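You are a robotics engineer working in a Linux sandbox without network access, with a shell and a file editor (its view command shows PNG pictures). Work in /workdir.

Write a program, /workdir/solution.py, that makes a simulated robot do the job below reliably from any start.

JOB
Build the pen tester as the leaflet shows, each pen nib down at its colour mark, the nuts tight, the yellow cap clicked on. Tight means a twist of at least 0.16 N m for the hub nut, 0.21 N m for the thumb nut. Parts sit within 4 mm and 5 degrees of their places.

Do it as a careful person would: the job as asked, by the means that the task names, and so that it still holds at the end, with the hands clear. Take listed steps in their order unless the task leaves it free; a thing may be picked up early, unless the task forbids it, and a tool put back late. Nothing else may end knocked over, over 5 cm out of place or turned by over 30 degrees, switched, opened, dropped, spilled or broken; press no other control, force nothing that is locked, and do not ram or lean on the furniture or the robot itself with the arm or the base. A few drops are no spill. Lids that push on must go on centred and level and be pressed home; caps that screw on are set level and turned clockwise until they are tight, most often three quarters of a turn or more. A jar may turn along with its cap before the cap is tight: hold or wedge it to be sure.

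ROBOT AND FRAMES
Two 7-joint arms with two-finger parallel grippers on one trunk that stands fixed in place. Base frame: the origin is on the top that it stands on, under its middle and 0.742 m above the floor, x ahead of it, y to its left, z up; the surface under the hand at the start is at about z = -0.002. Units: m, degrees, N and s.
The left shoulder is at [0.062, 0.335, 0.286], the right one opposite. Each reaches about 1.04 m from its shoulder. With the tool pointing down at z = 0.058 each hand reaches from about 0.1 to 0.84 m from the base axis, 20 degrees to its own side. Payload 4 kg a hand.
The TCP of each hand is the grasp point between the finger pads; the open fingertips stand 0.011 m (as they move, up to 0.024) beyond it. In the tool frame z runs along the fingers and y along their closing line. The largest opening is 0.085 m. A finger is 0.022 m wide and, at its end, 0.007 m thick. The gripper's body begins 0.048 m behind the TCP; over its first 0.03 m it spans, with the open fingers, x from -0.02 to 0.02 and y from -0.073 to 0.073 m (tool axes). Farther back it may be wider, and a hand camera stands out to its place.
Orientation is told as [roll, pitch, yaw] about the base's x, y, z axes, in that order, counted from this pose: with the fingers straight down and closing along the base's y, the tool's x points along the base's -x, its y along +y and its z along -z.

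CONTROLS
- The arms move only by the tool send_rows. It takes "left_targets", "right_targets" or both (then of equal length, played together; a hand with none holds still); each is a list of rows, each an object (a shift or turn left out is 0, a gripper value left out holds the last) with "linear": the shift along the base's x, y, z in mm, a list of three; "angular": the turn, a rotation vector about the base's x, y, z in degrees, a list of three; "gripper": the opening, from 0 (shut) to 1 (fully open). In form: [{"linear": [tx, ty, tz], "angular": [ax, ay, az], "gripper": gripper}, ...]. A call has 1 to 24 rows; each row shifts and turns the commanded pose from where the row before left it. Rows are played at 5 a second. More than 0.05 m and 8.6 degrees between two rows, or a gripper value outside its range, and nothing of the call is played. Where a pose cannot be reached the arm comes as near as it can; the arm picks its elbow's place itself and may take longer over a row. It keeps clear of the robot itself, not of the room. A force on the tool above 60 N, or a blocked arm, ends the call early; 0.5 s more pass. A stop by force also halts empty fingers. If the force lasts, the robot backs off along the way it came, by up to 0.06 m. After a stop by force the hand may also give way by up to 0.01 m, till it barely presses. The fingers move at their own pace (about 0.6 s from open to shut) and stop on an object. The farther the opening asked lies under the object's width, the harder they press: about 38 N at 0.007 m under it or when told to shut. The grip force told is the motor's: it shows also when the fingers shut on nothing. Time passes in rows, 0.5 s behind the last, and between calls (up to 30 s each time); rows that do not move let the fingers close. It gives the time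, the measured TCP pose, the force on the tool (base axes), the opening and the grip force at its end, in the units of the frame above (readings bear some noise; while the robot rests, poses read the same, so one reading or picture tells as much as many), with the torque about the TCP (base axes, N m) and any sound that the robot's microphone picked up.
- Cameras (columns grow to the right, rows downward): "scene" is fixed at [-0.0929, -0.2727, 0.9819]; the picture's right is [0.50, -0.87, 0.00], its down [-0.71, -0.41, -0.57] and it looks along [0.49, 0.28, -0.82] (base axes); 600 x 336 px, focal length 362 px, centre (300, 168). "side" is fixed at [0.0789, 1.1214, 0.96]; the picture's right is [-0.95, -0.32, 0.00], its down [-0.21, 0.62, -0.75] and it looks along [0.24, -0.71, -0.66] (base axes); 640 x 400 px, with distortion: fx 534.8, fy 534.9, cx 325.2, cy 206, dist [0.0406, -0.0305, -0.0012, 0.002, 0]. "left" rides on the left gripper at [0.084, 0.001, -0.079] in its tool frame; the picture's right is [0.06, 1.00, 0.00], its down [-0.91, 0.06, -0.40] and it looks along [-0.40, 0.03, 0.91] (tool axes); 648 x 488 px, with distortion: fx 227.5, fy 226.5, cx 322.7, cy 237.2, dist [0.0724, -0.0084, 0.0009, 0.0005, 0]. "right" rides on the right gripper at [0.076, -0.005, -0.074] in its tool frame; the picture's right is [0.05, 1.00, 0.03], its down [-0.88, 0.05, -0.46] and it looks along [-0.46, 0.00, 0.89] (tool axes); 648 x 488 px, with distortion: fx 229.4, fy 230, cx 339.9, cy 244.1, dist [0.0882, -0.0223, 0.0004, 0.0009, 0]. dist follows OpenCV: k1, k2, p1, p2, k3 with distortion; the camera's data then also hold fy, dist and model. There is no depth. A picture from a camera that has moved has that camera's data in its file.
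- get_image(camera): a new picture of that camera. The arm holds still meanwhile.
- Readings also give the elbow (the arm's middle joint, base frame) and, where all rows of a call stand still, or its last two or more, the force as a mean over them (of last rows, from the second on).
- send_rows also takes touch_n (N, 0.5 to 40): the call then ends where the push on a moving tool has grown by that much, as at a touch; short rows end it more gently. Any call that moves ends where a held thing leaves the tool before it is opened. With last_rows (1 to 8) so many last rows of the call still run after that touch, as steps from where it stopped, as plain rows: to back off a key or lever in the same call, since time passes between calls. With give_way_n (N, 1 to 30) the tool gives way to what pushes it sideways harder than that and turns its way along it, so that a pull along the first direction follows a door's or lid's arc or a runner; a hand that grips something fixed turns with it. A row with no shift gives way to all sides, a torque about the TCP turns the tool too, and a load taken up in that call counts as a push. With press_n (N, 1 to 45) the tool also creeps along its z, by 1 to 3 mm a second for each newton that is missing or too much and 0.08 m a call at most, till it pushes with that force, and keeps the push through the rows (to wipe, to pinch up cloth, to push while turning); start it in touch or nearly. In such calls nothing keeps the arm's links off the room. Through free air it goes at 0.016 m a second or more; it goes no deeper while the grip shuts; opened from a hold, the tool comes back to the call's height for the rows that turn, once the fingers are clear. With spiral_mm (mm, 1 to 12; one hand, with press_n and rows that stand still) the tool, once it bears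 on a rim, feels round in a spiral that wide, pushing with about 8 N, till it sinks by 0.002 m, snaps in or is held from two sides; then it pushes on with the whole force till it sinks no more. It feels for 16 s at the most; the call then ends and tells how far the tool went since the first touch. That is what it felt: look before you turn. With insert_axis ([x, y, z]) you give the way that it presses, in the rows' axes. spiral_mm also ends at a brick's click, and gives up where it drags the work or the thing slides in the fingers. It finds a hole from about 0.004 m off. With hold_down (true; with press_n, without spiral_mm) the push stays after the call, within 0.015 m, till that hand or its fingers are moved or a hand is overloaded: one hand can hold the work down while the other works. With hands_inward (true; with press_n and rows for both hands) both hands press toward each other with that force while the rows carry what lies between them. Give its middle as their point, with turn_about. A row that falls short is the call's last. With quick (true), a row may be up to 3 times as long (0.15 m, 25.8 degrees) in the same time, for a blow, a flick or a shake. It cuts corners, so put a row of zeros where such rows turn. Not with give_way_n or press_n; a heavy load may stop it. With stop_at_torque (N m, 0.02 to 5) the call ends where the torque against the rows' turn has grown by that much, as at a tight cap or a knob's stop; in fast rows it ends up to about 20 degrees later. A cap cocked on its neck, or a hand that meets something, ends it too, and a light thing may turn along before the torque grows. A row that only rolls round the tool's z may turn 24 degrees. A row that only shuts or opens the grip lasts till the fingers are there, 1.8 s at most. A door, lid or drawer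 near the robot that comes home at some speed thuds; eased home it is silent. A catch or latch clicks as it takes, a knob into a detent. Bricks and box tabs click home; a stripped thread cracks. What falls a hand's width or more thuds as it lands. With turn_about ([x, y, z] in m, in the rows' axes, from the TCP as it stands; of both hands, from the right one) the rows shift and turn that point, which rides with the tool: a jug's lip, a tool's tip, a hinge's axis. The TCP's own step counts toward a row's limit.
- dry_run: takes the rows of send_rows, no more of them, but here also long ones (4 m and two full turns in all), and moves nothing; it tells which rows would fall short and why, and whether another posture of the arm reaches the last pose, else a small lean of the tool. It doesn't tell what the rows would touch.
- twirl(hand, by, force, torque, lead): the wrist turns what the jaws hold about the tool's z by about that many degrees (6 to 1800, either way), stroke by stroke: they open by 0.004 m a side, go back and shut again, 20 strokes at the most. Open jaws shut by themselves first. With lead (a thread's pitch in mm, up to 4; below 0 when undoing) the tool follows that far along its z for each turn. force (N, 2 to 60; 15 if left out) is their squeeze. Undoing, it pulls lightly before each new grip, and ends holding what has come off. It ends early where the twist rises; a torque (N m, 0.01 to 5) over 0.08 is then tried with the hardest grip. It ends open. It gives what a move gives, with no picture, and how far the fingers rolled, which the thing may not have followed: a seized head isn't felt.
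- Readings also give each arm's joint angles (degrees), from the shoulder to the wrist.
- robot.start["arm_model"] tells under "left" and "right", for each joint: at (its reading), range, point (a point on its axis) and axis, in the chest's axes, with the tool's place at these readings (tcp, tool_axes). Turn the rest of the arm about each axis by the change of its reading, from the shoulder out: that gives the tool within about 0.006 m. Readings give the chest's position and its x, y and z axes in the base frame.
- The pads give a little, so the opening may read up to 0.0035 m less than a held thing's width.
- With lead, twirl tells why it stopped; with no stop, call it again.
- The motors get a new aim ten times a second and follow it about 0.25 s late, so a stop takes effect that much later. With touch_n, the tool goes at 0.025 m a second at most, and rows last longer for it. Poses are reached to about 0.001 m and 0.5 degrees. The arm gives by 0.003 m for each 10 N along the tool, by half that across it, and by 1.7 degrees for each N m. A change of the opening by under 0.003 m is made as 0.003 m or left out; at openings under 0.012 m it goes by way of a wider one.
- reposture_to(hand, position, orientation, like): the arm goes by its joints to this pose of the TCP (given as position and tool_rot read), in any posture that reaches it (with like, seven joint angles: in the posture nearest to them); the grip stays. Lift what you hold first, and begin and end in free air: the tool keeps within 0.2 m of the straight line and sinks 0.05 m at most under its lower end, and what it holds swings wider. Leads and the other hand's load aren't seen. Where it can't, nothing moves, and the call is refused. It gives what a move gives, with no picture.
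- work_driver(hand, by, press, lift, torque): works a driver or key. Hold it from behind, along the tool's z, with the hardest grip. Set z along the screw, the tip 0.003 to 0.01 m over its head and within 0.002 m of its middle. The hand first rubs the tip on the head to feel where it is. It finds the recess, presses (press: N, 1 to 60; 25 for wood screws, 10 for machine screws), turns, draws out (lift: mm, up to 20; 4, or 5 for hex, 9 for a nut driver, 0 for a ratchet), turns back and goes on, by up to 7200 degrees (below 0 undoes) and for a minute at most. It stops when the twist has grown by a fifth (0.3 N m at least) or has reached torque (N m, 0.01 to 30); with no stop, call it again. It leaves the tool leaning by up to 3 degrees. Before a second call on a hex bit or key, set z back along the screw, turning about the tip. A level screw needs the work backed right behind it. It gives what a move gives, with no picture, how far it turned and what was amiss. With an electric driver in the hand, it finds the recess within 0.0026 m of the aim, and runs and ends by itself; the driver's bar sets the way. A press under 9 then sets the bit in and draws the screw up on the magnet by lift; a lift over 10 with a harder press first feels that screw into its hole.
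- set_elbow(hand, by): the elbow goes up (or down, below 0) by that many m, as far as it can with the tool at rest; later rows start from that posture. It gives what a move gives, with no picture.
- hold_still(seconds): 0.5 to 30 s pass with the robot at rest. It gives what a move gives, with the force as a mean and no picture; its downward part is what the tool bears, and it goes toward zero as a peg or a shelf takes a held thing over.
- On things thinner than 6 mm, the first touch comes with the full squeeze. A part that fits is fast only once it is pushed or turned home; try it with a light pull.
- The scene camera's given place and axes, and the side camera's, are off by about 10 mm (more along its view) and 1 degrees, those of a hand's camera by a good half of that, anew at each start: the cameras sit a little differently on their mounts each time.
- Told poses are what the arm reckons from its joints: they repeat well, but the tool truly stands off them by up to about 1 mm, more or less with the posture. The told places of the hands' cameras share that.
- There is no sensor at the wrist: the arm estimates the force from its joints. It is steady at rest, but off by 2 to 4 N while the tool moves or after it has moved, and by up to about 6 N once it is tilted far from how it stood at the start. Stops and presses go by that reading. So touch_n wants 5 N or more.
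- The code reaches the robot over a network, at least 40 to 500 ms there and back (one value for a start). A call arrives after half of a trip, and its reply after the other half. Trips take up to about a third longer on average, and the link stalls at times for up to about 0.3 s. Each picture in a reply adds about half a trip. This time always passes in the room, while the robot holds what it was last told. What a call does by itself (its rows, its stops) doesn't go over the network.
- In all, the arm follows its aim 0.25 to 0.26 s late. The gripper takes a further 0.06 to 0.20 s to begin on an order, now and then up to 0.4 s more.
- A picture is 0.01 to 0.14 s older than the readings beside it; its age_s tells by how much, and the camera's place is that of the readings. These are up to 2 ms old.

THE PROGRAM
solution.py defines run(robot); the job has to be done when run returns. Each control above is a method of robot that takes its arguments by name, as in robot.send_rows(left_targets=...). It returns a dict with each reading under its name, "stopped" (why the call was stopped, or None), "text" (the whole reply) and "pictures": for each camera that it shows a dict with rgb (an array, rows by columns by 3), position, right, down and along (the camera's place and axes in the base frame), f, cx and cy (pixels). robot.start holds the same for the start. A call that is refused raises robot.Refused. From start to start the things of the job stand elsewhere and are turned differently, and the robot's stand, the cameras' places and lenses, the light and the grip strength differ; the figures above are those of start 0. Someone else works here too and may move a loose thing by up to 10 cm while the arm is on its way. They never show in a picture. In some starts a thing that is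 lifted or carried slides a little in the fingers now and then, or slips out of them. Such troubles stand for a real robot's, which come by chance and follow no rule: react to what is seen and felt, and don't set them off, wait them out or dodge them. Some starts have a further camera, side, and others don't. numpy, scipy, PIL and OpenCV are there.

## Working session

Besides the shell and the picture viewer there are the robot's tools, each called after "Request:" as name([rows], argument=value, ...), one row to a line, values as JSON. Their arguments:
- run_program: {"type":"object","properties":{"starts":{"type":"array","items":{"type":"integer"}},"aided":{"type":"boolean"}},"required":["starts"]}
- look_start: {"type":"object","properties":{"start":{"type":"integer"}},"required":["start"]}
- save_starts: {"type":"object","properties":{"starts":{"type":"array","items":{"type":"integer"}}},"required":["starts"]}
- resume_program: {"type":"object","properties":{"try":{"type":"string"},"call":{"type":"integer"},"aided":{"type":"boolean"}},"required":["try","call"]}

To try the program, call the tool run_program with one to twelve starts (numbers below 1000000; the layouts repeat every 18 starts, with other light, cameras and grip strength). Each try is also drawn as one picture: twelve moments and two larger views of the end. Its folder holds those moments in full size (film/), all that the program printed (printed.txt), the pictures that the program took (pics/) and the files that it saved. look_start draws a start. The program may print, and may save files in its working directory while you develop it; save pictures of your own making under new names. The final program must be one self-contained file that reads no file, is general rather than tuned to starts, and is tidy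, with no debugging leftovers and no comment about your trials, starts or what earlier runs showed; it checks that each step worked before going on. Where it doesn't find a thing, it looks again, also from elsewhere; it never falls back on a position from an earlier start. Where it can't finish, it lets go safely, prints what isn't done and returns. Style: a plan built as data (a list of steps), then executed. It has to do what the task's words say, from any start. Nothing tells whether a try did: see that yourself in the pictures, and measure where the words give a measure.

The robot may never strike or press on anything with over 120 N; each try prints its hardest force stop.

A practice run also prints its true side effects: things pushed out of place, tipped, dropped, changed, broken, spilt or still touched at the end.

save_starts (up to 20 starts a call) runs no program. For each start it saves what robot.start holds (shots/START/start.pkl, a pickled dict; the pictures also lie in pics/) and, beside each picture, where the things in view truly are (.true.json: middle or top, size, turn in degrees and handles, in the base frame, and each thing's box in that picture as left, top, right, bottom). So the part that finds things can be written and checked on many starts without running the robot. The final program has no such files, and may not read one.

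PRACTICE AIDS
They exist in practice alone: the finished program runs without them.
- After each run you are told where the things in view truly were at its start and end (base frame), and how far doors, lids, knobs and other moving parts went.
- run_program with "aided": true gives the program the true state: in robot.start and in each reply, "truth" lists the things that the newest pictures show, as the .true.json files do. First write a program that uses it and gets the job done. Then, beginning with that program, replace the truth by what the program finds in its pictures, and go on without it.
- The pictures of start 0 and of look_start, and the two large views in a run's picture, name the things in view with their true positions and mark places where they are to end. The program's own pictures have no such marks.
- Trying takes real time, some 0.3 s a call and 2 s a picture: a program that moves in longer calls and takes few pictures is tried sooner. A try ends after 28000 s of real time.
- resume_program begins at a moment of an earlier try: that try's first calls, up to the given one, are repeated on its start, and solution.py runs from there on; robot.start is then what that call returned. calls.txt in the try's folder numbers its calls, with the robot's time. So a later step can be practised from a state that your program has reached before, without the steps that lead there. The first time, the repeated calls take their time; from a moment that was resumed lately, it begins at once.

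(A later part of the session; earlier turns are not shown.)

```bash
cd /workdir && cat src/20_vision.py src/dev.py; cat sm.py res.py pens.py yaw.py; cat lib.py
```

```text
# ---------------------------------------------------------------------------
# Pictures
# ---------------------------------------------------------------------------

def sample(image, pixels):
    """Interpolated values of an image at an array of [column, row] places."""
    flat = pixels.reshape(-1, 2).astype(np.float32)
    padded = np.concatenate([flat, np.zeros((1024 - len(flat) % 1024, 2), np.float32)]).reshape(-1, 1024, 2)
    values = cv2.remap(image, padded, None, cv2.INTER_LINEAR, borderMode=cv2.BORDER_REPLICATE)
    return values.reshape(-1, *image.shape[2:])[:len(flat)].reshape(pixels.shape[:-1] + image.shape[2:])


class View:
    """A hand camera's picture, with the places of the camera and the tool when it was taken."""

    def __init__(self, picture, arm):
        self.rgb, self.hand, self.fix, self.table_tone = picture["rgb"], arm.hand, arm.camera_fix, arm.table_tone
        self.tcp, self.tool, self.opening = arm.position, arm.axes, arm.opening
        self.focal = np.array([picture["f"], picture.get("fy", picture["f"])], float)
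        self.centre = np.array([picture["cx"], picture["cy"]], float)
        self.dist = np.array(picture.get("dist", np.zeros(5)), float)
        self.told_eye = np.array(picture["position"], float)
        told = np.column_stack([picture["right"], picture["down"], picture["along"]])
        self.told_axes = Rotation.from_matrix(told).as_matrix()

    def place(self, fix):
        """The camera's place and axes with a mounting error (shift, turn) taken out."""
        return self.told_eye + self.told_axes @ fix[:3], self.told_axes @ cv2.Rodrigues(fix[3:])[0]

    @property
    def eye(self):
        return self.place(self.fix)[0]

    def smooth(self):
        return cv2.GaussianBlur(self.rgb.astype(np.float32), (0, 0), 0.7)

    def features(self):
        """Rays (camera axes) and descriptors of small spots that can be recognised elsewhere."""
        sift = cv2.SIFT_create(900, contrastThreshold=0.015, enable_precise_upscale=True)
        spots, codes = sift.detectAndCompute(cv2.cvtColor(self.rgb, cv2.COLOR_RGB2GRAY), None)
        small = [i for i, spot in enumerate(spots) if spot.size < 8]
        if len(small) < 2:
            return None
        return self.rays(np.array([spots[i].pt for i in small])), codes[small]

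    def rays(self, pixels):
        matrix = np.array([[self.focal[0], 0, self.centre[0]], [0, self.focal[1], self.centre[1]], [0, 0, 1]])
        flat = cv2.undistortPointsIter(pixels.reshape(-1, 1, 2), matrix, self.dist, None, None, (3, 30, 1e-9))
        return unit(np.column_stack([flat[:, 0], np.ones(len(flat))]))

    def project(self, points):
        eye, axes = self.place(self.fix)
        local = (points - eye) @ axes
        depth = np.maximum(local[..., 2], 1e-3)
        x, y = np.clip(local[..., 0] / depth, -3, 3), np.clip(local[..., 1] / depth, -3, 3)
        r = np.minimum(x * x + y * y, 2.5)
        k1, k2, p1, p2, k3 = self.dist
        grow = 1 + r * (k1 + r * (k2 + r * k3))
        return self.centre + self.focal * np.stack([x * grow + 2 * p1 * x * y + p2 * (r + 2 * x * x),
                                                    y * grow + p1 * (r + 2 * y * y) + 2 * p2 * x * y], -1)

    def shows(self, points, pixels=None):
        """Which points lie inside the picture and not behind the gripper."""
        pixels = self.project(points) if pixels is None else pixels
        rows, columns = self.rgb.shape[:2]
        seen = ((pixels[..., 0] > 3) & (pixels[..., 0] < columns - 4)
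                & (pixels[..., 1] > 3) & (pixels[..., 1] < rows - 4))
        eye, way = (self.eye - self.tcp) @ self.tool, (points - self.eye) @ self.tool
        for face in (-0.012, 0.012):
            share = (face - eye[0]) / np.minimum(way[..., 0], -1e-6)
            out = np.abs(eye[1] + share * way[..., 1]) - self.opening / 2
            up = tip_depth(self.opening) - eye[2] - share * way[..., 2]
            finger = (up > -0.002) & (out > -0.0015) & ((out < 0.015) | (up > 0.032))
            seen &= ~((share < 1.05) & (finger | (up > 0.06) | ((up > 0.047) & (out > 0.042 - up))))
        return seen

    def tones(self, points):
        """How much brighter, redder and yellower than the table (in logarithms) the points show."""
        return np.log(sample(self.smooth, self.project(points)) + 8) @ TONES - self.table_tone

    def across(self, points, tangents):
        """Pixels of points on edges, and the directions across those edges in the picture."""
        pixels = self.project(points)
        along = unit(self.project(points + 1e-4 * tangents) - pixels)
        return pixels, along[..., ::-1] * [1, -1]

    def edge_score(self, points, tangents):
        """How well outlines (..., point, 3) lie on edges of the picture, from about 0 to 1."""
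        pixels, normal = self.across(points, tangents)
        over, along = (np.linalg.norm(sample(self.smooth, pixels + way) - sample(self.smooth, pixels - way), axis=-1)
                       for way in (0.75 * normal, 0.75 * normal[..., ::-1] * [1, -1]))
        seen = self.shows(points, pixels)
        score = seen * (over - along) / (over + along + 15)
        return score.sum(-1) / np.maximum(seen.sum(-1), 0.6 * seen.shape[-1])

    def find_edges(self, points, tangents, reach):
        """The best edge within `reach` pixels across each point: pixels, normals and weights."""
        pixels, normal = self.across(points, tangents)
        steps = np.arange(-reach - 1, reach + 1.01, 0.5)
        profile = sample(self.smooth, pixels[:, None] + steps[:, None] * normal[:, None])
        slope = np.linalg.norm(profile[:, 2:] - profile[:, :-2], axis=-1)
        before, here, after = slope[:, :-2], slope[:, 1:-1], slope[:, 2:]
        peaks = here * (here >= before) * (here > after)
        best = np.arange(len(points)), np.argmax(np.sqrt(peaks) * np.exp(-0.5 * (steps[2:-2] / reach) ** 2), 1)
        bend = np.minimum(before - 2 * here + after, -1e-6)[best]
        offset = steps[2:-2][best[1]] + np.clip(0.25 * (before - after)[best] / bend, -0.5, 0.5)
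        weight = peaks[best] ** 2 / (peaks[best] ** 2 + 100) * self.shows(points, pixels)
        return pixels + offset[:, None] * normal, normal, weight


def circle(centre, radius, axes=None, count=48):
    """Points and tangents of a circle, level unless axes are given."""
    axes = np.eye(3) if axes is None else axes
    angles = np.linspace(0, 360, count, endpoint=False)
    return centre + radius * heading(angles) @ axes.T, heading(angles + 90) @ axes.T


def segment(a, b, count=24):
    return a + np.linspace(0.04, 0.96, count)[:, None] * (b - a), np.tile(unit(b - a), (count, 1))


def joined(outlines):
    return tuple(np.concatenate(arrays) for arrays in zip(*outlines))


def rectangle(centre, axes, length, width):
    corners = centre + np.array([[1, 1, 0], [-1, 1, 0], [-1, -1, 0], [1, -1, 0]]) * [length / 2, width / 2, 0] @ axes.T
    return joined(segment(a, b, count) for a, b, count in zip(corners, np.roll(corners, -1, 0), (48, 24, 48, 24)))


def hidden(eye, points, solids):
    """Which points the solids hide from the eye(s)."""
    way = eye - points
    trail = points + np.linspace(0.03, 0.75, 25).reshape(-1, *[1] * way.ndim) ** 1.5 * way
    covered = np.zeros(way.shape[:-1], bool)
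    beads = trail.reshape(len(trail), -1, 3)
    middles = beads.mean(1)
    spread = np.linalg.norm(beads - middles[:, None], axis=-1).max(1)
    for solid in solids:
        near = solid.distance(middles) < spread
        if near.any():
            covered |= solid.distance(trail[near]).min(0) < 0
    return covered


def fit_outline(views, outline, guess, spread, reaches=(4, 2, 1.5), solids=()):
    """Fit outline(parameters, eye) -> (points, tangents) to the pictures' edges.

    `spread` tells how far each parameter may be from its guess. Returns the parameters and the
    share of the visible outline that lies on edges.
    """
    guess, spread = np.array(guess, float), np.array(spread, float)
    clear = [~hidden(view.eye, outline(guess, view.eye)[0], solids) for view in views]
    x, unity = np.zeros(len(guess)), np.eye(len(guess))
    for reach in reaches:
        edges = [view.find_edges(*outline(guess + x * spread, view.eye), reach) for view in views]
        weight = np.concatenate([edge[2] * free for edge, free in zip(edges, clear)])

        def misses(at):
            return np.concatenate([((view.project(outline(guess + at * spread, view.eye)[0]) - pixels) * normal).sum(1)
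                                   for view, (pixels, normal, _) in zip(views, edges)])

        miss = misses(x)
        slopes = np.column_stack([(misses(x + 0.01 * e) - miss) / 0.01 for e in unity])
        step = np.zeros(len(x))
        for soft in np.geomspace(reach, 0.4, 6):
            trust = weight / (1 + ((miss + slopes @ step) / soft) ** 2)
            step = -np.linalg.solve(slopes.T * trust @ slopes + unity, slopes.T @ (trust * miss) + x)
        x += step
    seen = sum((view.shows(outline(guess + x * spread, view.eye)[0]) & free).sum() for view, free in zip(views, clear))
    return guess + x * spread, (weight * (np.abs(misses(x)) < 0.8)).sum() / max(seen, 0.4 * len(clear[0]))


def match_spots(views):
    """Spots that two views share: the two views' numbers and the ray in each camera's axes."""
    found = []
    for (i, a), (j, b) in itertools.combinations(enumerate(views), 2):
        if a.features is None or b.features is None or np.linalg.norm(a.told_eye - b.told_eye) < 0.04:
            continue
        pairs = [(m.queryIdx, m.trainIdx) for m, rival in cv2.BFMatcher().knnMatch(a.features[1], b.features[1], 2)
                 if m.distance < 0.75 * rival.distance]
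        first, second = np.array(pairs, int).reshape(-1, 2).T
        ray_a, ray_b = a.features[0][first], b.features[0][second]
        spots, gap, angle = meet(a.told_eye, ray_a @ a.told_axes.T, b.told_eye, ray_b @ b.told_axes.T)
        good = ((np.abs(gap) < 0.03) & (angle > 0.12) & (np.abs(spots[:, 2] - 0.13) < 0.2)
                & a.shows(spots) & b.shows(spots))
        found.append((np.full(good.sum(), i), np.full(good.sum(), j), ray_a[good], ray_b[good]))
    return joined(found)


def meet(eye_a, ray_a, eye_b, ray_b):
    """Where pairs of rays pass nearest, the gap between them there, and the sine of their angle."""
    normal = np.cross(ray_a, ray_b)
    angle = np.maximum(np.linalg.norm(normal, axis=-1), 1e-6)
    apart = eye_b - eye_a
    far = (np.cross(apart, ray_b) * normal).sum(-1) / angle ** 2
    return eye_a + far[:, None] * ray_a, (apart * normal).sum(-1) / angle, angle


def calibrate(views):
    """Find both cameras' mounting errors from shared spots. Returns the spots' places."""
    first, second, ray_a, ray_b = match_spots(views)
    slots = {hand: slice(6 * n, 6 * n + 6) for n, hand in enumerate(SIDE)}

    def sights(x):
        eyes, axes = map(np.array, zip(*(view.place(x[slots[view.hand]]) for view in views)))
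        return (eyes[first], np.einsum("nij,nj->ni", axes[first], ray_a),
                eyes[second], np.einsum("nij,nj->ni", axes[second], ray_b))

    def misses(x, soft):
        gap = meet(*sights(x))[1] / soft
        return np.concatenate([np.sign(gap) * np.sqrt(np.log1p(gap * gap)) * soft / 0.001, x / 0.008])

    x = np.zeros(12)
    for soft in (0.01, 0.003, 0.001):
        x = least_squares(misses, x, args=(soft,), x_scale=1e-3, ftol=1e-4).x
    for view in views:
        view.fix[:] = x[slots[view.hand]]
    spots, gap, angle = meet(*sights(x))
    return spots[(np.abs(gap) < 0.0012) & (angle > 0.2)]


def balance(views):
    """Find the table's colour in each camera from the ground before the robot."""
    ground = Grid((0.25, 0), (0.2, 0.45), 0.03).cells(0.0)
    for hand in SIDE:
        own = [view for view in views if view.hand == hand]
        own[0].table_tone += np.median(np.concatenate([view.tones(ground)[view.shows(ground)] for view in own]), 0)


class Grid:
    """A level patch of the room, cut into cells, into which pictures are redrawn as seen from above."""

    def __init__(self, centre, half, step, axes=None):
        self.centre, self.step = np.array([centre[0], centre[1], 0.0]), step
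        self.axes = np.eye(3) if axes is None else axes
        self.size = tuple(8 * math.ceil(reach / step / 4) for reach in half)

    def points(self, columns, rows, z):
        x, y = (columns - (self.size[0] - 1) / 2) * self.step, (rows - (self.size[1] - 1) / 2) * self.step
        return self.centre + np.stack([x, y, 0 * x + z], -1) @ self.axes.T

    def cells(self, z, every=1):
        return self.points(*np.meshgrid(*(np.arange((every - 1) / 2, n, every) for n in self.size)), z)

    def redraw(self, view, z):
        """The picture laid onto the plane at height z, and its pixels per metre (0 where it shows nothing)."""
        points = self.cells(z, 4)
        pixels, way = view.project(points), view.eye - points
        detail = view.shows(points, pixels) * view.focal[0] * np.maximum(way[..., 2], 0) / (way ** 2).sum(-1)
        pixels, detail = (cv2.resize(a.astype(np.float32), self.size) for a in (pixels, detail))
        return cv2.remap(view.smooth, pixels, None, cv2.INTER_LINEAR, borderMode=cv2.BORDER_REPLICATE), detail

    def tones(self, views, z):
        """The median tones of all views at each cell."""
        layers = []
        for view in views:
            image, detail = self.redraw(view, z)
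            layers.append(np.where(detail[..., None] > 50, np.log(image + 8) @ TONES - view.table_tone, np.inf))
        layers = np.sort(layers, 0)
        middle = np.take_along_axis(layers, np.isfinite(layers).sum(0)[None] // 2, 0)[0]
        return np.where(np.isfinite(middle), middle, 0).astype(np.float32)

    def edges(self, view, z):
        """The spectrum of the edge directions on the plane at height z, taken as complex doubled angles."""
        image, detail = self.redraw(view, z)
        image = cv2.GaussianBlur(image, (0, 0), 0.6)
        dx, dy = (cv2.Scharr(image, -1, *order, scale=1 / 32) for order in ((1, 0), (0, 1)))
        xx, yy, xy = (np.einsum("ijk,ijk->ij", a, b) for a, b in ((dx, dx), (dy, dy), (dx, dy)))
        return fft.fft2((xx - yy + 2j * xy) * (detail > 50) / (xx + yy + 30))

    def matches(self, edges, points, tangents):
        """How well an outline about the origin fits the edge directions when moved to each cell."""
        columns, rows = ((points @ self.axes)[:, :2] / self.step).round().astype(int).T
        doubled = -((tangents @ self.axes)[:, :2] @ [1, 1j]) ** 2
        kernel = np.zeros(edges.shape, np.complex64)
        np.add.at(kernel, (rows, columns), doubled / np.abs(doubled).sum())
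        return fft.ifft2(edges * fft.fft2(kernel).conj()).real


# ----- development harness (not part of the final program) -----
import pickle, time, traceback, zlib, base64, builtins, os, io, sys
np.set_printoptions(suppress=True, precision=4, linewidth=220)
_LOG=[]; NOTES=[]; CKPT={}
def print(*a,**k):
    if not _LOG: _LOG.append(open('log.txt','w'))
    builtins.print(*a,file=_LOG[0],flush=True)
LAST=[""]
def tell(s): LAST.append(s); builtins.print(s[:110])
class _P(pickle.Pickler):
    def persistent_id(s,o):
        if isinstance(o,Recorder): return 'robot'
        if isinstance(o,type) and globals().get(o.__name__) is o and o.__name__!='Rotation': return o.__name__
class _U(pickle.Unpickler):
    def persistent_load(s,n): return REC if n=='robot' else globals()[n]
def dumps(o):
    f=io.BytesIO(); _P(f,4).dump(o); return f.getvalue()
def checkpoint(b,step):
    if b.bench: CKPT[REC.n]=dumps((b,PLAN.index(step)))
    if globals().get('STOP_AT')==PLAN.index(step): raise KeyError('stop')
def restore(b):
    if 'STATE' not in globals(): return b,0
    b,k=_U(io.BytesIO(zlib.decompress(base64.b64decode(STATE)))).load()
    for a in b.arms: a.reply=REC.start
    if b.tries: b.recover()
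    return b,k
_NAME={'drive wheel':'wheel','thrust bearing':'bearing','test plate':'plate','pillar':'pillar','pen bridge':'bridge','guide bush':'bush','test pen':'pen','pen weight':'weight','shaft cap':'cap'}
def true_slide(arm):
    p=arm.to_room(arm.held); T=[t for t in REC.truth or [] if _NAME.get(t['name'])==p.kind and np.linalg.norm(t['centre']-p.middle)<0.03]
    return ('TRUE',((T[0]['centre']-p.middle)@arm.axes*1000).round(1).tolist(),T[0]['tilt']) if T else ''
class Recorder:
    def __init__(s, robot):
        s.robot=robot; s.start=robot.start; s.Refused=robot.Refused; s.log=[('start',{},robot.start)]; s.truth=robot.start.get('truth'); s.n=0; s.t=0
    def __getattr__(s,name):
        if name.startswith('__'): raise AttributeError(name)
        def f(**k):
            s.n+=1
            try: r=getattr(s.robot,name)(**k)
            except s.Refused as e:
                s.log.append((name,k,str(e))); print(f'  #{s.n} {name} REFUSED {e}'); raise
            s.log.append((name,k,r))
            if name=='get_image':
                s.truth=r.get('truth'); print(f'  #{s.n} pic {k["camera"]}')
                s.log[-1]=(name,k,{**r,'pictures':{c:{**p,'rgb':None} for c,p in r['pictures'].items()}})
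            elif name=='dry_run': print(f'  #{s.n} dry {r["text"][:200]}')
            else:
                h=k.get('hand') or ('left' if 'left_targets' in k else 'right'); s.t=r['t']
                rows=k.get(h+'_targets',[])
                d=np.sum([x.get('linear',[0,0,0]) for x in rows],0) if rows else ''
                o={a:b for a,b in k.items() if not a.endswith('targets') and a not in('hand','like','position','orientation','insert_axis')}
                g=[round(float(x['gripper'])*85,1) for x in rows if 'gripper' in x][:1]
                extra=[l.replace('; the commanded pose is now the measured one','') for l in r['text'].split('\n') if not l.startswith(('t:','left','right','chest'))]
                print(f"  #{s.n} t{r['t']} {h[0]} {name if name!='send_rows' else len(rows)} {np.round(d,1) if rows else ''} {g or ''} {o or ''} -> {r[h+'_position']} {r[h+'_tool_rot']} F{r[h+'_wrist_force']} M{r[h+'_moment'][2]} w{r[h+'_grip_width']} g{r[h+'_finger_force']} q{np.round(r[h+'_joint angles']).astype(int).tolist()} {extra or ''}")
            return r
        return f
_run=run
def run(robot):
    global REC
    REC=Recorder(robot); t=time.time(); c=time.process_time()
    try: _run(REC)
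    except Exception: print(traceback.format_exc()); builtins.print(traceback.format_exc()[-300:])
    finally:
        pickle.dump(REC.log,open('log.pkl','wb')); pickle.dump(CKPT,open('ckpt.pkl','wb')); open('notes.pkl','wb').write(dumps(NOTES))
        builtins.print('real',round(time.time()-t),'cpu',round(time.process_time()-c))
"""condensed log"""
import sys,re
for d in sys.argv[1:]:
    d,*pat=d.split(':')
    out=['## '+d]
    for l in open(f'runs/{d}/log.txt'):
        l=l.rstrip()
        if l.startswith('====='):
            m=re.findall(r"'([^']*)'",l); t=l.split(') ')[1].split(); out.append(' '.join(m[:2]).replace('fit ','')+(f' T{t[1]}' if t[1]!='0' else '')+f' @{t[3]}:')
        elif l.startswith('  #'):
            if 'spiral' in l: out[-1]+=' SPIRAL'+('' if 'sank' in l else '!')
            if 'heard' in l: out[-1]+=' '+re.search(r"heard: ([^']*)",l)[1].upper()
            if 'blocked' in l or 'passed' in l or 'REFUSED' in l: out[-1]+=' STOP'+l.split()[0]
        elif l.startswith(('   cand','   MOVE','   base')): pass
        else:
            l=re.sub(r'\s+',' ',l).replace('[ ','[').replace(' ]',']').replace('move total ','c').replace("'TRUE', ",'').replace(', ',' ')
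            l=re.sub(r'locate [a-z ]*','L',l).replace('grip ','G').replace('short ','s')
            out[-1]+=' '+l.strip()
    print('\n'.join(o for i,o in enumerate(out) if not i or not pat or re.search(pat[0],o)))
"""res.py RUN CALL : build solution.py that resumes from that checkpoint"""
import sys,pickle,zlib,base64,os
ck=pickle.load(open(f'runs/{sys.argv[1]}/ckpt.pkl','rb'))
open('/tmp/state.py','w').write(f"STATE={base64.b64encode(zlib.compress(ck[int(sys.argv[2])]))!r}\n"+''.join(a+'\n' for a in sys.argv[3:]))
os.system('./mk.sh /tmp/state.py')
"""history of pens, bushes, weights on the bridge, in the bridge's frame"""
import pickle,sys,numpy as np
for d in sys.argv[1:]:
    log=pickle.load(open(f'runs/{d}/log.pkl','rb')); br=None; hist={}
    for i,(n,k,r) in enumerate(log):
        if n!='get_image': continue
        br=next((t for t in r['truth'] if t['name']=='pen bridge'),br)
        if not br or br['centre'][2]<0.09: continue
        sc=max(br['size'])/0.286; a=np.radians(br['yaw']); R=np.array([[np.cos(a),-np.sin(a),0],[np.sin(a),np.cos(a),0],[0,0,1]])
        for t in r['truth']:
            p=(np.array(t['centre'])-br['centre'])@R
            for x in (-0.078,-0.040,0.059):
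                q=p-[x*sc,0,0]
                if t['name'] in('test pen','guide bush','pen weight') and np.hypot(*q[:2])<0.015 and -0.01<q[2]<(0.085 if 'weight' in t['name'] else 0.012):
                    h=hist.setdefault((x,t['name']),[]); v=(*(1000*q).round().astype(int).tolist(),t['tilt'])
                    if not h or h[-1][1]!=v: h.append((i,v))
    print('##',d)
    for k in sorted(hist): print(k[0],k[1].split()[1],*(f"#{i}:{v[0]},{v[1]},{v[2]}/{v[3]}°" for i,v in hist[k][-9:]))
import pickle,sys,numpy as np
for d in sys.argv[1:]:
    log=pickle.load(open(f'runs/{d}/log.pkl','rb')); H={}; t0=0
    for i,(n,k,r) in enumerate(log):
        if isinstance(r,dict): t0=r.get('t',t0)
        if n!='get_image': continue
        for t in r['truth']:
            if t['name'] in('test plate','drive wheel') and t['centre'][2]>0.03:
                h=H.setdefault(t['name'],[]); v=(t['yaw'],t['tilt'])
                if not h or h[-1][2]!=v: h.append((i,t0,v))
    for k,h in H.items(): print(d,k,*(f'#{i}({t:.0f}s):{v[0]:.0f}/{v[1]}' for i,t,v in h[:20]))
import glob,pickle,sys,time,types
for _f in sorted(glob.glob('/workdir/src/[0-9]*.py')): exec(compile(open(_f).read(),_f,'exec'))
np.set_printoptions(suppress=True,precision=4,linewidth=200)
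from mont import mont
def plane(v,o,a,b,ra,rb,res,grid=0.01):
    A=np.arange(ra[0],ra[1],res);B=np.arange(rb[1],rb[0],-res)
    P=np.array(o)+A[None,:,None]*np.array(a)+B[:,None,None]*np.array(b)
    uv=v.project(P).astype(np.float32)
    im=cv2.remap(v.rgb[:,:,::-1].copy(),uv[...,0],uv[...,1],cv2.INTER_CUBIC)
    im=(255*(im/255.)**0.7).astype(np.uint8); o=im.copy()
    for g in np.arange(np.ceil(ra[0]/grid),ra[1]/grid):
        x=int(round((g*grid-ra[0])/res)); cv2.line(o,(x,0),(x,9999),(0,255,255))
        if g%2==0: cv2.putText(im,str(int(round(g*grid*1000))),(x-8,10),0,0.35,(0,0,255))
    for g in np.arange(np.ceil(rb[0]/grid),rb[1]/grid):
        x=int(round((rb[1]-g*grid)/res)); cv2.line(o,(0,x),(9999,x),(0,255,255)); cv2.putText(im,str(int(round(g*grid*1000))),(0,x+3),0,0.35,(0,0,255))
    return cv2.addWeighted(im,0.85,o,0.15,0)
def elev(v,xy,ra,rb,res,grid=0.01):
    d=np.array([xy[0],xy[1],0])-v.eye; d[2]=0; d=unit(d)
    return plane(v,[xy[0],xy[1],0],np.cross(d,[0,0,1]),[0,0,1],ra,rb,res,grid)
def crop(v,P,half=40,z=4,pts=None):
    c=v.project(np.array(P,float)); M=np.array([[z,0,half*z-c[0]*z],[0,z,half*z-c[1]*z]])
    im=cv2.warpAffine(v.rgb[:,:,::-1].copy(),M,(int(2*half*z),)*2,flags=cv2.INTER_CUBIC)
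    if pts is not None:
        for u,s in zip((v.project(pts)-c+half)*z,v.shows(pts)): cv2.circle(im,(int(round(u[0])),int(round(u[1]))),0,(0,255,0) if s else (0,0,255),1)
    return im
def load4():
    log=pickle.load(open('/workdir/runs/004_start3/log.pkl','rb')); y=pickle.load(open('/workdir/exp/fix4.pkl','rb'))
    tt={h:np.zeros(3,np.float32) for h in SIDE}; fix={'left':y[:6],'right':y[6:12]}
    V=[View(l[2],types.SimpleNamespace(hand=l[0],camera_fix=fix[l[0]],table_tone=tt[l[0]],position=l[3],axes=Rotation.from_euler('xyz',l[4],degrees=True).as_matrix()@TOOL_DOWN,opening=0.085)) for l in log]
    for v,d in zip(V,y[14:].reshape(-1,3)): v.told_eye+=d
    return V
def loadlog(d,upto=None):
    log=pickle.load(open(f'/workdir/runs/{d}/log.pkl','rb'))
    arms={h:Arm(types.SimpleNamespace(start=log[0][2]),h) for h in SIDE}; V=[]
    for i,(n,k,r) in enumerate(log[:upto]):
        if n=='get_image':
            if k['camera'] in SIDE: V.append(View(r['pictures'][k['camera']],arms[k['camera']])); V[-1].n=i; V[-1].truth=r.get('truth')
        elif isinstance(r,dict) and 'left_position' in r:
            for a in arms.values(): a.reply=r
    return V
TRUE={0:(.274,-.002),1:(.281,-.003),2:(.308,-.002),3:(.308,-.004),4:(.279,-.003),5:(.296,0.),6:(.274,-.004),7:(.298,-.001),8:(.292,-.005),9:(.3,-.003),10:(.268,-.003),11:(.305,-.005),12:(.27,-.002),13:(.272,-.006),14:(.271,-.003),15:(.266,-.004),16:(.281,-.007),17:(.304,-.009)}
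def things(V):
    T={}
    for v in V:
        for t in v.truth or []: T[(t['name'],tuple(np.round(t['centre'],2)))]=t
    return list(T.values())
def scene(s,run='012'):
    import os
    f=f'/workdir/cache/{run}_{s}.pkl'; V=loadlog(f'{run}_start{s}')
    if not os.path.exists(f):
        B=Bench(V[:14]); calibrate(V); B.measure_base(V[-4:])
        pickle.dump((B,{v.hand:(v.fix,v.table_tone) for v in V}),open(f,'wb'))
    B,c=pickle.load(open(f,'rb'))
    for v in V: v.fix[:],v.table_tone[:]=c[v.hand]
    return V,B
NAME={'drive wheel':'wheel','thrust bearing':'bearing','test plate':'plate','pillar':'pillar','pen bridge':'bridge','guide bush':'bush','test pen':'pen','pen weight':'weight','shaft cap':'cap'}
import io,os
REC=types.SimpleNamespace(n=0,truth=None); NOTES=[]
class _U(pickle.Unpickler):
    def persistent_load(s,n): return REC if n=='robot' else globals()[n]
def loads(b): return _U(io.BytesIO(b)).load()
class Run:
    def __init__(s,d):
        s.d=d=f'/workdir/runs/{d}'; s.log=pickle.load(open(d+'/log.pkl','rb')); s.ck=pickle.load(open(d+'/ckpt.pkl','rb')); s.notes=loads(open(d+'/notes.pkl','rb').read())
        ns=[i for i,l in enumerate(s.log) if l[0]=='get_image']
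        fs=sorted((f for f in os.listdir(d+'/pics') if f.endswith('png')),key=lambda f:int(f.split('_')[0]))
        fs=fs[len(s.log[0][2].get('pictures') or []):]
        if len(fs)!=len(ns): print('PICS',len(fs),len(ns))
        s.files=dict(zip(ns,fs)); s.ns=ns
        s.arms={a.hand:a for a in s.state(1e9).arms} if s.ck else {h:Arm(types.SimpleNamespace(start=s.log[0][2]),h) for h in SIDE}
    def state(s,n): return loads(s.ck[max([k for k in s.ck if k<=n] or [min(s.ck)])])[0]
    def view(s,n):
        _,k,r=s.log[n]; a=s.arms[k['camera']]
        a.reply=next(l[2] for l in s.log[n::-1] if isinstance(l[2],dict) and 'left_position' in l[2])
        v=View({**r['pictures'][a.hand],'rgb':cv2.imread(f'{s.d}/pics/{s.files[n]}')[...,::-1].copy()},a); v.n=n; v.truth=r.get('truth'); return v
    def views(s,a,b): return [s.view(n) for n in s.ns if a<=n<=b]
def label(im,t): cv2.putText(im,str(t),(3,12),0,0.42,(0,255,255)); return im
```

```bash
cd /workdir && cat cl.sh ed.py mk.sh; python3 sm.py 015_start3:'pen|weight|bush' 015_start33:'pen|weight|bush' 015_start35:'pen|weight|bush' | cut -c1-420; python3 pens.py 015_start3 015_start33 015_start35 | cut -c1-260
```

```text
#!/bin/bash
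# cl.sh run from to : compact calls
awk -v a=$2 -v b=$3 '/^  #/{n=substr($1,2)+0} n>=a&&n<=b' runs/$1/log.txt | grep -v " pic " | sed -E "s/ +/ /g; s/, / /g; s/stopped in row/STOP/; s/\((left|right) hand\): //; s/ t[0-9.]+ / /; s/\[0\.? 0\.? 0\.?\] //" | cut -c1-${4:-230}
def sub(f,a,b):
    import glob
    f=glob.glob(f'/workdir/src/{f}*')[0] if '/' not in f else f
    s=open(f).read(); assert s.count(a)==1,(f,a,s.count(a)); open(f,'w').write(s.replace(a,b))
def redef(f,name,new):
    """replace a whole def (function or method) by name"""
    import glob,re
    f=glob.glob(f'/workdir/src/{f}*')[0]; L=open(f).read().split('\n')
    i=[k for k,l in enumerate(L) if re.match(rf'\s*def {name}\(',l)]; assert len(i)==1,(name,i); i=i[0]
    ind=len(L[i])-len(L[i].lstrip()); j=i+1
    while j<len(L) and (not L[j].strip() or len(L[j])-len(L[j].lstrip())>ind): j+=1
    while not L[j-1].strip(): j-=1
    if not new: j+=1+(ind==0)
    open(f,'w').write('\n'.join(L[:i]+(new.strip('\n').split('\n') if new else [])+L[j:]))
#!/bin/bash
cd /workdir; cat src/[0-9]*.py "$@" src/dev.py > solution.py; python3 -m py_compile solution.py; rm -rf __pycache__
## 015_start3
bush @571: c35.7 L[-0.5 0.5 -0.] 0.72 L[1.4 0.4 0.] 0.59 L[-0.1 -0.2 -0.] 0.47 G([-0.1 0.0 -1.5] 0) G([-1.7 0.5 -1.0] 0) s23.2 SPIRAL s-0.5 L[0.8 0.5 1.4] 0.66
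bush @592: c26.9 L[-0.9 -1.2 -0.] 0.62 L[-0.2 -0.3 0.] 0.57 L[-0.9 0.2 -0.] 0.32 G([1.1 -0.5 -3.4] 0) G([0.5 -0.2 -3.1] 0) s-1.0 L[1.1 0. 1.7] 0.63
bush @609: c26.8 L[0.2 0.1 -0.] 0.69 L[0.3 -1.1 0.] 0.56 L[-0.5 -0.5 -0.] 0.35 SLID [-2.2 1. -1.7] G([2.5 0.1 -3.9] 0) G([1.9 0.4 -3.1] 0) s21.9 SPIRAL s0.3 L[0.9 0.2 1.3] 0.63
green pen @629: c30.6 L[-0.5 -1.4 0.] 0.65 L[0.7 -0.9 0.] 0.46 L[-0.7 -0.1 0.] 0.61 G([1.1 -0.3 -1.1] 0) G([1.0 -0.8 -1.6] 0) s-1.4 L[-2. 0.1 -0.5] 0.4
blue pen @648: c31.0 L[-1.3 -0.9 0.] 0.54 L[0. -0.5 0.] 0.46 L[-0.3 -0.4 0.] 0.62 G([-1.5 -0.1 -1.8] 1) G([-1.7 0.1 -1.7] 1) s-0.9 L[1.6 -0.2 -0.4] 0.35
red pen @666: c30.9 L[-0.4 -1. 0.] 0.62 L[0.3 -0.7 0.] 0.43 L[0. 0. 0.] 0.62 G([0.2 -0.5 -1.7] 0) G([0.1 -0.6 -1.2] 0) s-1.2 L[-0.4 -0.2 0.7] 0.48
weight @684: c29.4 L[0.4 0.1 -0.] 0.65 L[0.6 0.6 -0.] 0.36 L[3.3 0.8 0.] 0.59 G([0.7 0.2 -0.7] 0) G([0.9 -0.7 -1.1] 0) s1.1 L[-1.4 0.8 2.4] 0.5
weight @707: c33.9 L[-0.3 -2. 0.] 0.49 L[0.2 -0.2 -0.] 0.5 L[0.4 1.6 0.] 0.41 G([1.3 0.1 -1.1] 0) G([0.3 0.5 -2.1] 0) s1.7 SPIRAL! s1.8 L[1.3 1.5 1.9] 0.57
weight @728: c33.8 L[1.6 -0.7 0.] 0.49 L[-0. -0.7 -0.] 0.56 THUD fit weight at the red mark: the weight slipped out of the fingers
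weight T1 @743: THUD, THUD fit weight at the red mark: the weight was not found
weight T2 @986: Traceback (most recent call last): File "solution.py" line 1854 in run try: _run(REC) ~~~~^^^^^ File "solution.py" line 1787 in run if not builder.carry_out(step): ~~~~~~~~~~~~~~~~~^^^^^^ File "solution.py" line 1743 in carry_out if self.tries >= 3 or self.tries and "not found" in LAST[-1]: raise KeyError("gave up") # DEV ^^^^^^^^^^^^^^^^^^^^^^^^^ KeyError: 'gave up' 
## 015_start33
bush @542: c29.2 L[0.3 0.3 0.] 0.66 L[0.4 -0.4 0.] 0.51 L[0.5 0.3 -0.] 0.57 G([-0.3 0.3 -0.3] 0) G([-0.3 0.1 0.9] 0) s-0.1 L[-0. -0.6 -0.4] 0.67
bush @559: c35.9 L[-0.2 0.2 0.] 0.65 L[0.2 -0.2 0.] 0.68 L[0. -1.4 -0.] 0.52 G([0.5 -0.1 0.3] 0) G([0.3 0.5 -0.7] 0) s-0.3 L[0.4 -0.2 -1.2] 0.67
bush @579: c26.7 L[-0.1 0.1 -0.] 0.58 L[0.6 0. 0.] 0.7 fit bush at the red mark: the bush slipped out of the fingers
bush T1 @588: c87.7 L[0.8 0.1 -0.] 0.5 L[0.1 0.2 -0.] 0.49 G([-0.3 1.0 0.2] 80) s-0.3 c57.5 L[-0.7 -1.2 0.] 0.05 fit bush at the red mark: the bush is no longer where it was
bush T2 @623: c80.9 L[-0.4 -0.6 -0.] 0.56 L[-0.2 0.2 -0.] 0.5 G([-0.5 -0.3 1.1] 2) s1.0 c26.8 L[-0.1 -1.2 0.] 0.65 L[0.4 -0.4 0.] 0.72 L[-0.3 -0.4 -0.] 0.5 G([0.5 -0.6 0.0] 0) G([0.7 0.2 0.2] 0) s19.9 SPIRAL! s-1.3 L[0.6 -0.3 0.1] 0.63
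green pen @662: c29.8 L[-1. 0.8 0.] 0.49 L[0.7 0.1 -0.] 0.42 L[-0.5 0.3 0.] 0.68 G([-0.6 0.2 -0.0] 1) G([-0.5 0.6 0.5] 1) s-1.3 L[-0.6 -0.4 -0.8] 0.49
blue pen @679: c28.8 L[-1. 0.5 0.] 0.54 L[0.7 -0.1 0.] 0.42 L[-0.6 0.8 0.] 0.69 G([-0.2 -0.1 -0.5] 1) G([-0.3 0.8 -0.2] 1) s-0.7 L[0. -1.2 -0.1] 0.54
red pen @696: c28.8 L[-1.2 0.6 -0.] 0.51 L[0.6 0.3 -0.] 0.48 L[-0.3 -0.2 0.] 0.67 G([-0.7 1.0 0.3] 1) G([-0.6 0.6 -0.3] 1) s-1.7 L[-1.1 0.2 -0.6] 0.51
weight @713: c29.8 L[-0.5 -0.2 -0.] 0.48 L[0.3 0.2 -0.] 0.79 L[-0.6 -0.3 0.] 0.44 G([0.7 -0.2 0.2] 0) G([0.4 0.5 -0.2] 0) s1.5 L[0.4 -2. 2.2] 0.59
weight @731: c28.3 L[-0.8 -0.1 0.] 0.42 L[-0. -0.7 -0.] 0.72 L[0.1 -0.2 0.] 0.59 G([0.0 -0.6 0.6] 0) G([0.3 -0.4 -0.0] 0) s1.7 SPIRAL! s-0.3 L[1.7 -1.4 2.7] 0.46
weight @749: c29.8 L[-0.7 0.8 0.] 0.37 L[-0.3 0.4 0.] 0.39 L[1.8 0.7 -0.] 0.33 G([-0.5 -0.3 -0.2] 1) G([-1.2 -0.3 -0.7] 0) s13.7 SPIRAL! s10.9 fit weight at the red mark: the weight did not go down to its place
weight T1 @769: G([-0.7 0.2 -1.8] 3) s-1.7 c28.4 L[0.1 -0.7 0.] 0.53 L[-0.6 -0.1 -0.] 0.52 L[2.2 -2.2 -0.] 0.34 G([0.2 0.4 0.6] 0) G([-0.9 -0.5 0.8] 0) s13.2 SPIRAL! s11.4 fit weight at the red mark: the weight did not go down to its place
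weight T2 @791: fit weight at the red mark: the arm was stopped on its way
weight T3 @794: Traceback (most recent call last): File "solution.py" line 1854 in run try: _run(REC) ~~~~^^^^^ File "solution.py" line 1787 in run if not builder.carry_out(step): ~~~~~~~~~~~~~~~~~^^^^^^ File "solution.py" line 1743 in carry_out if self.tries >= 3 or self.tries and "not found" in LAST[-1]: raise KeyError("gave up") # DEV ^^^^^^^^^^^^^^^^^^^^^^^^^ KeyError: 'gave up' 
## 015_start35
bush @498: c27.2 L[-0.2 -0.3 0.] 0.63 L[0.4 0.1 0.] 0.65 L[-0.1 0.2 -0.] 0.47 G([0.8 0.1 -0.4] 0) G([0.3 -0.4 -0.2] 0) s-0.3 L[0. -0.6 -0.2] 0.43
bush @516: c27.7 L[-0.5 0.8 0.] 0.72 L[0.5 0.1 0.] 0.62 L[-0.5 0.2 0.] 0.53 G([-0.4 -0.5 0.4] 0) G([0.4 -0.3 0.4] 0) s-0.1 L[0.2 0.1 0.5] 0.55
bush @538: c31.4 L[-0.1 0.3 0.] 0.64 L[0.2 -0.3 0.] 0.65 L[-0. 0.7 -0.] 0.52 G([-0.3 -0.1 0.4] 0) G([0.1 -0.3 -0.0] 0) s-0.2 L[-0.6 -0.7 0.3] 0.63
green pen @556: c32.4 L[-0.3 0.1 0.] 0.58 L[0.7 -0.8 0.] 0.45 L[0.3 1.3 0.] 0.64 G([0.5 -0.5 0.0] 1) G([1.1 -0.5 -0.1] 1) s-0.8 L[0.6 -1.9 0.1] 0.53
blue pen @581: c30.3 L[-0.2 0.5 0.] 0.57 L[0.6 -0.1 -0.] 0.48 L[0. -0.1 0.] 0.68 G([1.6 -0.7 -0.1] 2) G([0.9 -0.9 -0.2] 2) s-0.4 L[1.4 -1. 0.7] 0.55
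red pen @599: c30.3 L[-0.3 0.5 0.] 0.56 L[0.7 -0.1 -0.] 0.48 L[0.5 0.2 0.] 0.58 G([2.0 0.7 0.4] 2) G([1.2 -0.5 -0.6] 1) s-1.4 L[1.1 -1.6 0.] 0.52
weight @617: c43.0 L[0.7 0.1 -0.] 0.69 L[-0.5 -0. 0.] 0.66 L[-0.7 -0. 0.] 0.55 SLID [-1.9 0.7 0.1] G([0.5 0.8 -1.3] 0) G([1.2 -0.4 -0.4] 0) s2.1 SPIRAL! s1.3 L[-0.3 0.1 3.8] 0.53 c30.0 L[-0.7 -2.7 0.] 0.57 L[1.3 -0.3 -0.] 0.57 L[-0.9 -2.1 0.] 0.48 G([1.1 -1.0 2.1] 1) G([0.7 -0.1 1.1] 1) s3.6 SPIRAL! s2.3 L[-0.3 -2. 2.] 0.45
weight @660: c35.6 L[-0.9 0.1 0.] 0.48 L[0.7 -0.2 -0.] 0.67 L[-1.4 -1.5 0.] 0.49 G([0.3 -0.6 -0.5] 0) G([-0.4 0.0 -0.3] 0) s2.4 SPIRAL! s-0.1 L[3.3 -3.4 1.9] 0.51 c28.1 L[1. -1.3 0.] 0.46 L[-1.4 1.2 0.] 0.36 L[-2.8 -2.3 -0.] 0.3 G([-1.6 0.3 0.3] 4) SLID [-3. 0.5 -0.] G([0.3 -0.1 -0.4] 4) s13.4 SPIRAL s0.8 L[-3.9 2.5 3.6] 0.07 fit weight at the blue mark: the weight does not sit at its place
weight T1 @698: c28.0 L[-0.7 0.1 -0.] 0.48 L[0.1 0.2 -0.] 0.7 L[0.8 0.7 0.] 0.14 G([-0.6 1.1 0.2] 0) G([0.5 -10.3 27.9] 7) s28.5 SPIRAL! s27.0 fit weight at the blue mark: the weight did not go down to its place
weight T2 @966: SLID [-1.4 -0.1 -0.] G([0.5 -0.2 -1.0] 0) s-0.3 c29.7 L[-0.9 0.1 0.] 0.41 L[0.6 -0.5 -0.] 0.73 L[1.6 2.8 0.] 0.12 G([0.2 0.4 -0.3] 0) G([0.0 0.8 0.0] 0) s27.7 SPIRAL! s26.7 fit weight at the blue mark: the weight did not go down to its place
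weight T3 @1226: Traceback (most recent call last): File "solution.py" line 1854 in run try: _run(REC) ~~~~^^^^^ File "solution.py" line 1787 in run if not builder.carry_out(step): ~~~~~~~~~~~~~~~~~^^^^^^ File "solution.py" line 1743 in carry_out if self.tries >= 3 or self.tries and "not found" in LAST[-1]: raise KeyError("gave up") # DEV ^^^^^^^^^^^^^^^^^^^^^^^^^ KeyError: 'gave up' 
## 015_start3
-0.078 bush #627:0,0,-1/0° #682:0,1,-1/0° #726:0,0,0/1°
-0.078 pen #682:0,0,7/0° #726:0,1,6/4°
-0.04 bush #607:0,0,-1/0° #664:0,-1,-1/0° #726:0,0,-1/0°
-0.04 weight #726:-1,3,78/2°
-0.04 pen #664:0,0,7/2° #682:-1,0,7/2° #726:-1,1,6/2°
0.059 bush #590:-1,0,-1/0° #726:0,-1,0/3°
0.059 weight #705:-1,-2,78/1° #726:0,-8,78/6°
0.059 pen #646:0,-1,7/1° #682:-1,0,7/0° #705:0,-1,7/1° #726:0,-1,6/6°
## 015_start33
-0.078 bush #660:1,1,-1/0° #747:1,1,0/2° #773:1,1,2/5°
-0.078 pen #711:0,1,6/1° #729:1,1,6/1° #747:1,1,5/5° #773:1,1,5/7°
-0.04 bush #577:1,1,-1/0° #677:0,1,-1/0° #694:1,1,-1/0° #773:1,1,-1/1°
-0.04 weight #747:3,2,67/3° #773:2,4,67/3°
-0.04 pen #694:1,1,6/1° #747:1,1,5/3°
0.059 bush #557:0,0,-1/0° #677:0,1,-1/0° #729:1,1,-1/0° #747:1,1,0/5° #773:1,1,1/6°
0.059 weight #729:2,0,67/2° #747:2,-8,67/7° #773:3,-8,66/8°
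0.059 pen #677:0,0,6/1° #729:1,1,5/2° #747:1,0,5/7° #773:1,0,5/8°
## 015_start35
-0.078 bush #554:-1,-1,-1/0° #678:-1,-1,0/2° #696:-1,-1,-1/0°
-0.078 pen #615:0,-1,7/1° #658:0,-1,7/2° #678:-1,-1,6/5° #696:-1,-1,7/2°
-0.04 bush #536:0,0,-1/0° #637:-1,-1,-1/0° #678:0,0,0/2° #696:0,0,1/4° #971:0,0,1/6°
-0.04 weight #678:6,3,77/4° #696:-3,-9,77/7° #971:-6,-11,76/9°
-0.04 pen #597:0,0,7/1° #637:-1,-1,7/1° #678:1,0,6/4° #696:-1,-1,6/7° #971:-1,-1,6/9°
0.059 bush #513:0,1,-1/0° #579:0,0,-1/0° #651:0,1,-1/0° #658:0,1,0/1° #678:0,0,1/5°
0.059 weight #637:3,-1,78/2° #658:4,0,77/3° #678:3,-9,77/7° #689:3,-9,76/7° #696:4,-9,76/7° #971:4,-10,76/8°
0.059 pen #579:0,1,7/1° #597:0,0,7/1° #637:1,0,7/2° #658:1,1,6/3° #678:0,0,6/7° #971:0,0,6/8°
```

```bash
cd /workdir && ./cl.sh 015_start33 713 760 330
```

```text
 locate red pen [-1.1 0.2 -0.6] 0.51
===== Step(action='fit' part='weight' place='green mark') try 0 call 713
 move total 29.8
 MOVE left [ 0.4084 -0.2587 0.0261 165. 0. ] 0 [ 0.2827 -0.2685 0.188 141.803 0. ] 0
 #714 l 10 [ 14.2 -82.6 0. ] [40.1] -> [0.3656 -0.1628 0.2168] [0.0 -0.3 108.5] F[-0.7 1.2 -0.7] M-0.13 w0.0403 g0.1 q[59 41 2 63 -1 76 14] 
 #715 l 12 [ 4.8 -85.8 -121. ] [40.1] -> [0.3706 -0.2487 0.0964] [-0.1 -0.3 164.8] F[-0.5 1.4 -0.9] M0.0 w0.0403 g0.0 q[66 59 13 50 -12 72 -41] 
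 locate weight [-0.5 -0.2 -0. ] 0.48
 #717 l 5 [ 38.2 -10.5 -30. ] -> [0.4081 -0.2591 0.066] [-0.1 -0.3 164.8] F[-0.2 1.3 -1.1] M-0.09 w0.0403 g0.0 q[63 66 12 40 -12 75 -39] 
 locate weight [ 0.3 0.2 -0. ] 0.79
 #719 l 8 [ 0. 0. -40.] {'touch_n': 10} -> [0.4082 -0.2592 0.0258] [-0.1 -0.3 164.8] F[0.2 0.6 -1.3] M0.06 w0.0403 g0.1 q[63 68 12 42 -12 71 -39] 
 #720 l 1 [0.0] -> [0.4082 -0.2593 0.026] [-0.1 -0.3 164.8] F[0.1 0.0 -1.1] M-0.09 w0.0261 g21.5 q[63 68 12 42 -12 71 -39] 
 #721 l 2 [ 0. 0. 12.] -> [0.4088 -0.2596 0.0386] [-0.1 -0.2 164.8] F[-0.2 0.2 -2.6] M-0.15 w0.0261 g21.8 q[63 67 12 42 -12 72 -39] 
 #722 l 13 [-187.7 39.6 207.6] -> [0.2207 -0.219 0.2456] [-0.1 -0.4 141.8] F[0.7 1.1 -2.1] M-0.14 w0.0261 g22.0 q[78 39 10 62 -6 80 -31] 
 locate green pen [-0.6 -0.3 0. ] 0.44
 grip ('TRUE' [0.7 -0.2 0.2] 0)
 #724 l 5 [ 62.2 -49.8 -30. ] -> [0.2834 -0.2697 0.2152] [0.0 -0.5 141.8] F[-0.4 0.8 -2.0] M0.07 w0.0261 g22.2 q[72 51 9 43 -7 86 -28] 
 grip ('TRUE' [0.4 0.5 -0.2] 0)
 #726 l 9 [ 0. 0. -29.8] {'touch_n': 8} -> [0.2833 -0.2697 0.1894] [0.0 -0.3 141.8] F[0.0 0.8 3.6] M0.07 w0.0261 g22.3 q[73 52 9 47 -7 82 -28] 
 short 1.5
 #727 l 1 [36.1] -> [0.2832 -0.2696 0.1892] [-0.1 -0.5 141.9] F[-0.1 0.6 -0.7] M0.08 w0.0365 g0.1 q[73 52 9 47 -7 82 -28] 
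 #728 l 5 [ 0.2 -0.1 40. ] -> [0.2831 -0.2693 0.2258] [0.0 -0.4 141.9] F[-0.3 1.3 -2.5] M-0.14 w0.0365 g0.0 q[72 51 9 42 -7 88 -28] 
 #730 l 5 [-62.9 49.5 5. ] -> [0.2197 -0.2198 0.2307] [0.0 -0.2 141.8] F[0.2 0.3 -0.4] M0.03 w0.0365 g0.1 q[78 39 8 64 -6 77 -32] 
 locate weight [ 0.4 -2. 2.2] 0.59
===== Step(action='fit' part='weight' place='blue mark') try 0 call 731
 move total 28.3
 MOVE left [ 0.3859 0.2517 0.0261 -150. 0. ] 0 [ 0.2962 -0.1788 0.188 111.803 0. ] 0
 #732 l 24 [ 96.9 431.4 -159.8] [40.1] -> [0.3162 0.2126 0.071] [-0.4 -0.4 -149.8] F[-0.7 0.4 -0.7] M0.1 w0.0403 g0.0 q[42 24 23 135 -23 25 -30] 
 locate weight [-0.8 -0.1 0. ] 0.42
 #734 l 6 [68.5 39.9 -5. ] -> [0.3857 0.2516 0.0659] [-0.2 -0.3 -149.9] F[-1.1 0.4 -0.2] M-0.01 w0.0403 g0.1 q[30 29 22 126 -22 29 -21] 
 locate weight [-0. -0.7 -0. ] 0.72
 #736 l 9 [ 0. 0. -40.] {'touch_n': 10} -> [0.3853 0.251 0.0262] [-0.2 -0.3 -149.9] F[-0.2 0.4 0.7] M0.03 w0.0403 g0.1 q[26 35 16 128 -27 21 -17] 
 #737 l 1 [0.0] -> [0.3855 0.2509 0.0263] [-0.2 -0.2 -149.9] F[0.3 0.3 1.2] M0.01 w0.0261 g21.8 q[25 35 16 128 -27 21 -17] 
 #738 l 2 [ 0. 0. 12.] -> [0.385 0.2515 0.038] [-0.2 -0.3 -149.9] F[-0.1 -0.8 -3.3] M-0.1 w0.0261 g21.8 q[27 33 18 128 -25 23 -18] 
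 #739 l 17 [-118.6 -356.1 207.9] -> [0.2665 -0.1053 0.2462] [0.0 -0.6 111.7] F[1.1 1.4 -0.7] M0.06 w0.0261 g21.4 q[64 27 -2 83 1 71 3] 
 locate blue pen [ 0.1 -0.2 0. ] 0.59
 grip ('TRUE' [0.0 -0.6 0.6] 0)
 #741 l 5 [ 29.8 -74.5 -30. ] -> [0.2966 -0.18 0.2156] [0.0 -0.7 111.8] F[-0.7 2.3 -2.0] M0.02 w0.0261 g21.4 q[64 39 -2 67 1 74 3] 
 grip ('TRUE' [0.3 -0.4 -0.0] 0)
 #743 l 9 [ 0. 0. -29.8] {'touch_n': 8} -> [0.297 -0.1801 0.1899] [0.0 -0.3 111.8] F[0.4 0.7 4.5] M0.11 w0.0261 g21.7 q[65 40 0 70 0 70 3] 
 short 1.7
 #744 l 5 {'press_n': 10 'spiral_mm': 4} -> [0.2975 -0.1795 0.1879] [0.0 0.0 111.7] F[0.2 -0.7 5.3] M-0.09 w0.0255 g21.7 q[64 40 -1 71 0 69 3] ['the left tool went since the first touch: [0.0004 0.0004 -0.002]']
 short -0.3
 #745 l 1 [36.1] -> [0.2974 -0.1796 0.1884] [0.0 0.0 111.7] F[0.5 -0.6 -0.7] M-0.08 w0.036 g0.0 q[64 40 -1 71 0 69 3] 
 #746 l 5 [ 0. 0. 40.] -> [0.297 -0.1778 0.2221] [-0.3 -0.4 111.7] F[-0.5 1.0 -2.7] M-0.11 w0.036 g0.1 q[65 38 -1 68 1 75 3] 
 #748 l 5 [-29.6 74.3 5. ] -> [0.268 -0.1033 0.2265] [0.4 -0.3 111.7] F[0.0 -0.5 -1.4] M-0.14 w0.036 g0.0 q[63 27 -2 86 1 67 4] 
 locate weight [ 1.7 -1.4 2.7] 0.46
===== Step(action='fit' part='weight' place='red mark') try 0 call 749
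 move total 29.8
 MOVE right [ 0.3266 -0.7476 0.026 15. 0. ] 0 [ 0.3003 -0.1425 0.188 81.803 0. ] 0
 #750 l 23 [160.6 454.7 142.9] -> [0.428 0.3518 0.3697] [0.4 -0.1 179.6] F[-0.8 -1.5 -0.5] M0.07 w0.036 g0.0 q[18 8 25 87 -4 86 8] 
 #751 l 18 [-303.3 220.3 0. ] -> [0.1244 0.5709 0.3694] [0.2 0.0 -108.5] F[1.6 0.7 -1.2] M-0.05 w0.036 g0.0 q[-12 -17 46 104 12 88 -15] 
 #752 l reposture_to -> [0.1252 0.5717 0.3704] [-0.1 0.0 -108.7] F[-0.7 -0.6 -1.4] M0.05 w0.036 g0.1 q[-74 -9 1 103 0 86 4] 
 #753 r 22 [ 279.2 -155.3 -299. ] [40.1] -> [0.4034 -0.7268 0.071] [0.3 -0.1 14.8] F[0.1 -0.9 0.1] M0.19 w0.0403 g0.1 q[-52 44 -5 88 4 49 -119] 
 locate weight [-0.7 0.8 0. ] 0.37
 #755 r 6 [-78. -19.9 -5. ] -> [0.3256 -0.7464 0.0655] [0.3 -0.2 14.8] F[0.8 -0.5 0.2] M0.23 w0.0403 g0.0 q[-61 42 -6 95 5 44 -112] 
 locate weight [-0.3 0.4 0. ] 0.39
 #757 r 8 [ 0. 0. -40.] {'touch_n': 10} -> [0.3255 -0.747 0.0262] [0.3 -0.1 14.8] F[0.9 -0.3 0.0] M0.34 w0.0403 g0.0 q[-61 46 -4 96 5 39 -111] 
 #758 r 1 [0.0] -> [0.3256 -0.7471 0.0262] [0.2 -0.1 14.8] F[0.9 -0.3 0.1] M0.33 w0.0261 g22.0 q[-61 46 -4 96 5 39 -111] 
 #759 r 2 [ 0. 0. 12.] -> [0.326 -0.7464 0.038] [0.3 -0.1 14.8] F[-0.1 -0.5 -2.6] M0.06 w0.0261 g22.3 q[-60 44 -4 96 4 40 -111] 
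 #760 r 17 [142.1 212.2 117.6] -> [0.4675 -0.5338 0.1561] [0.0 0.0 8.1] F[-0.1 -1.6 -1.5] M0.1 w0.0261 g21.7 q[-31 29 -6 98 3 53 -148] 
```

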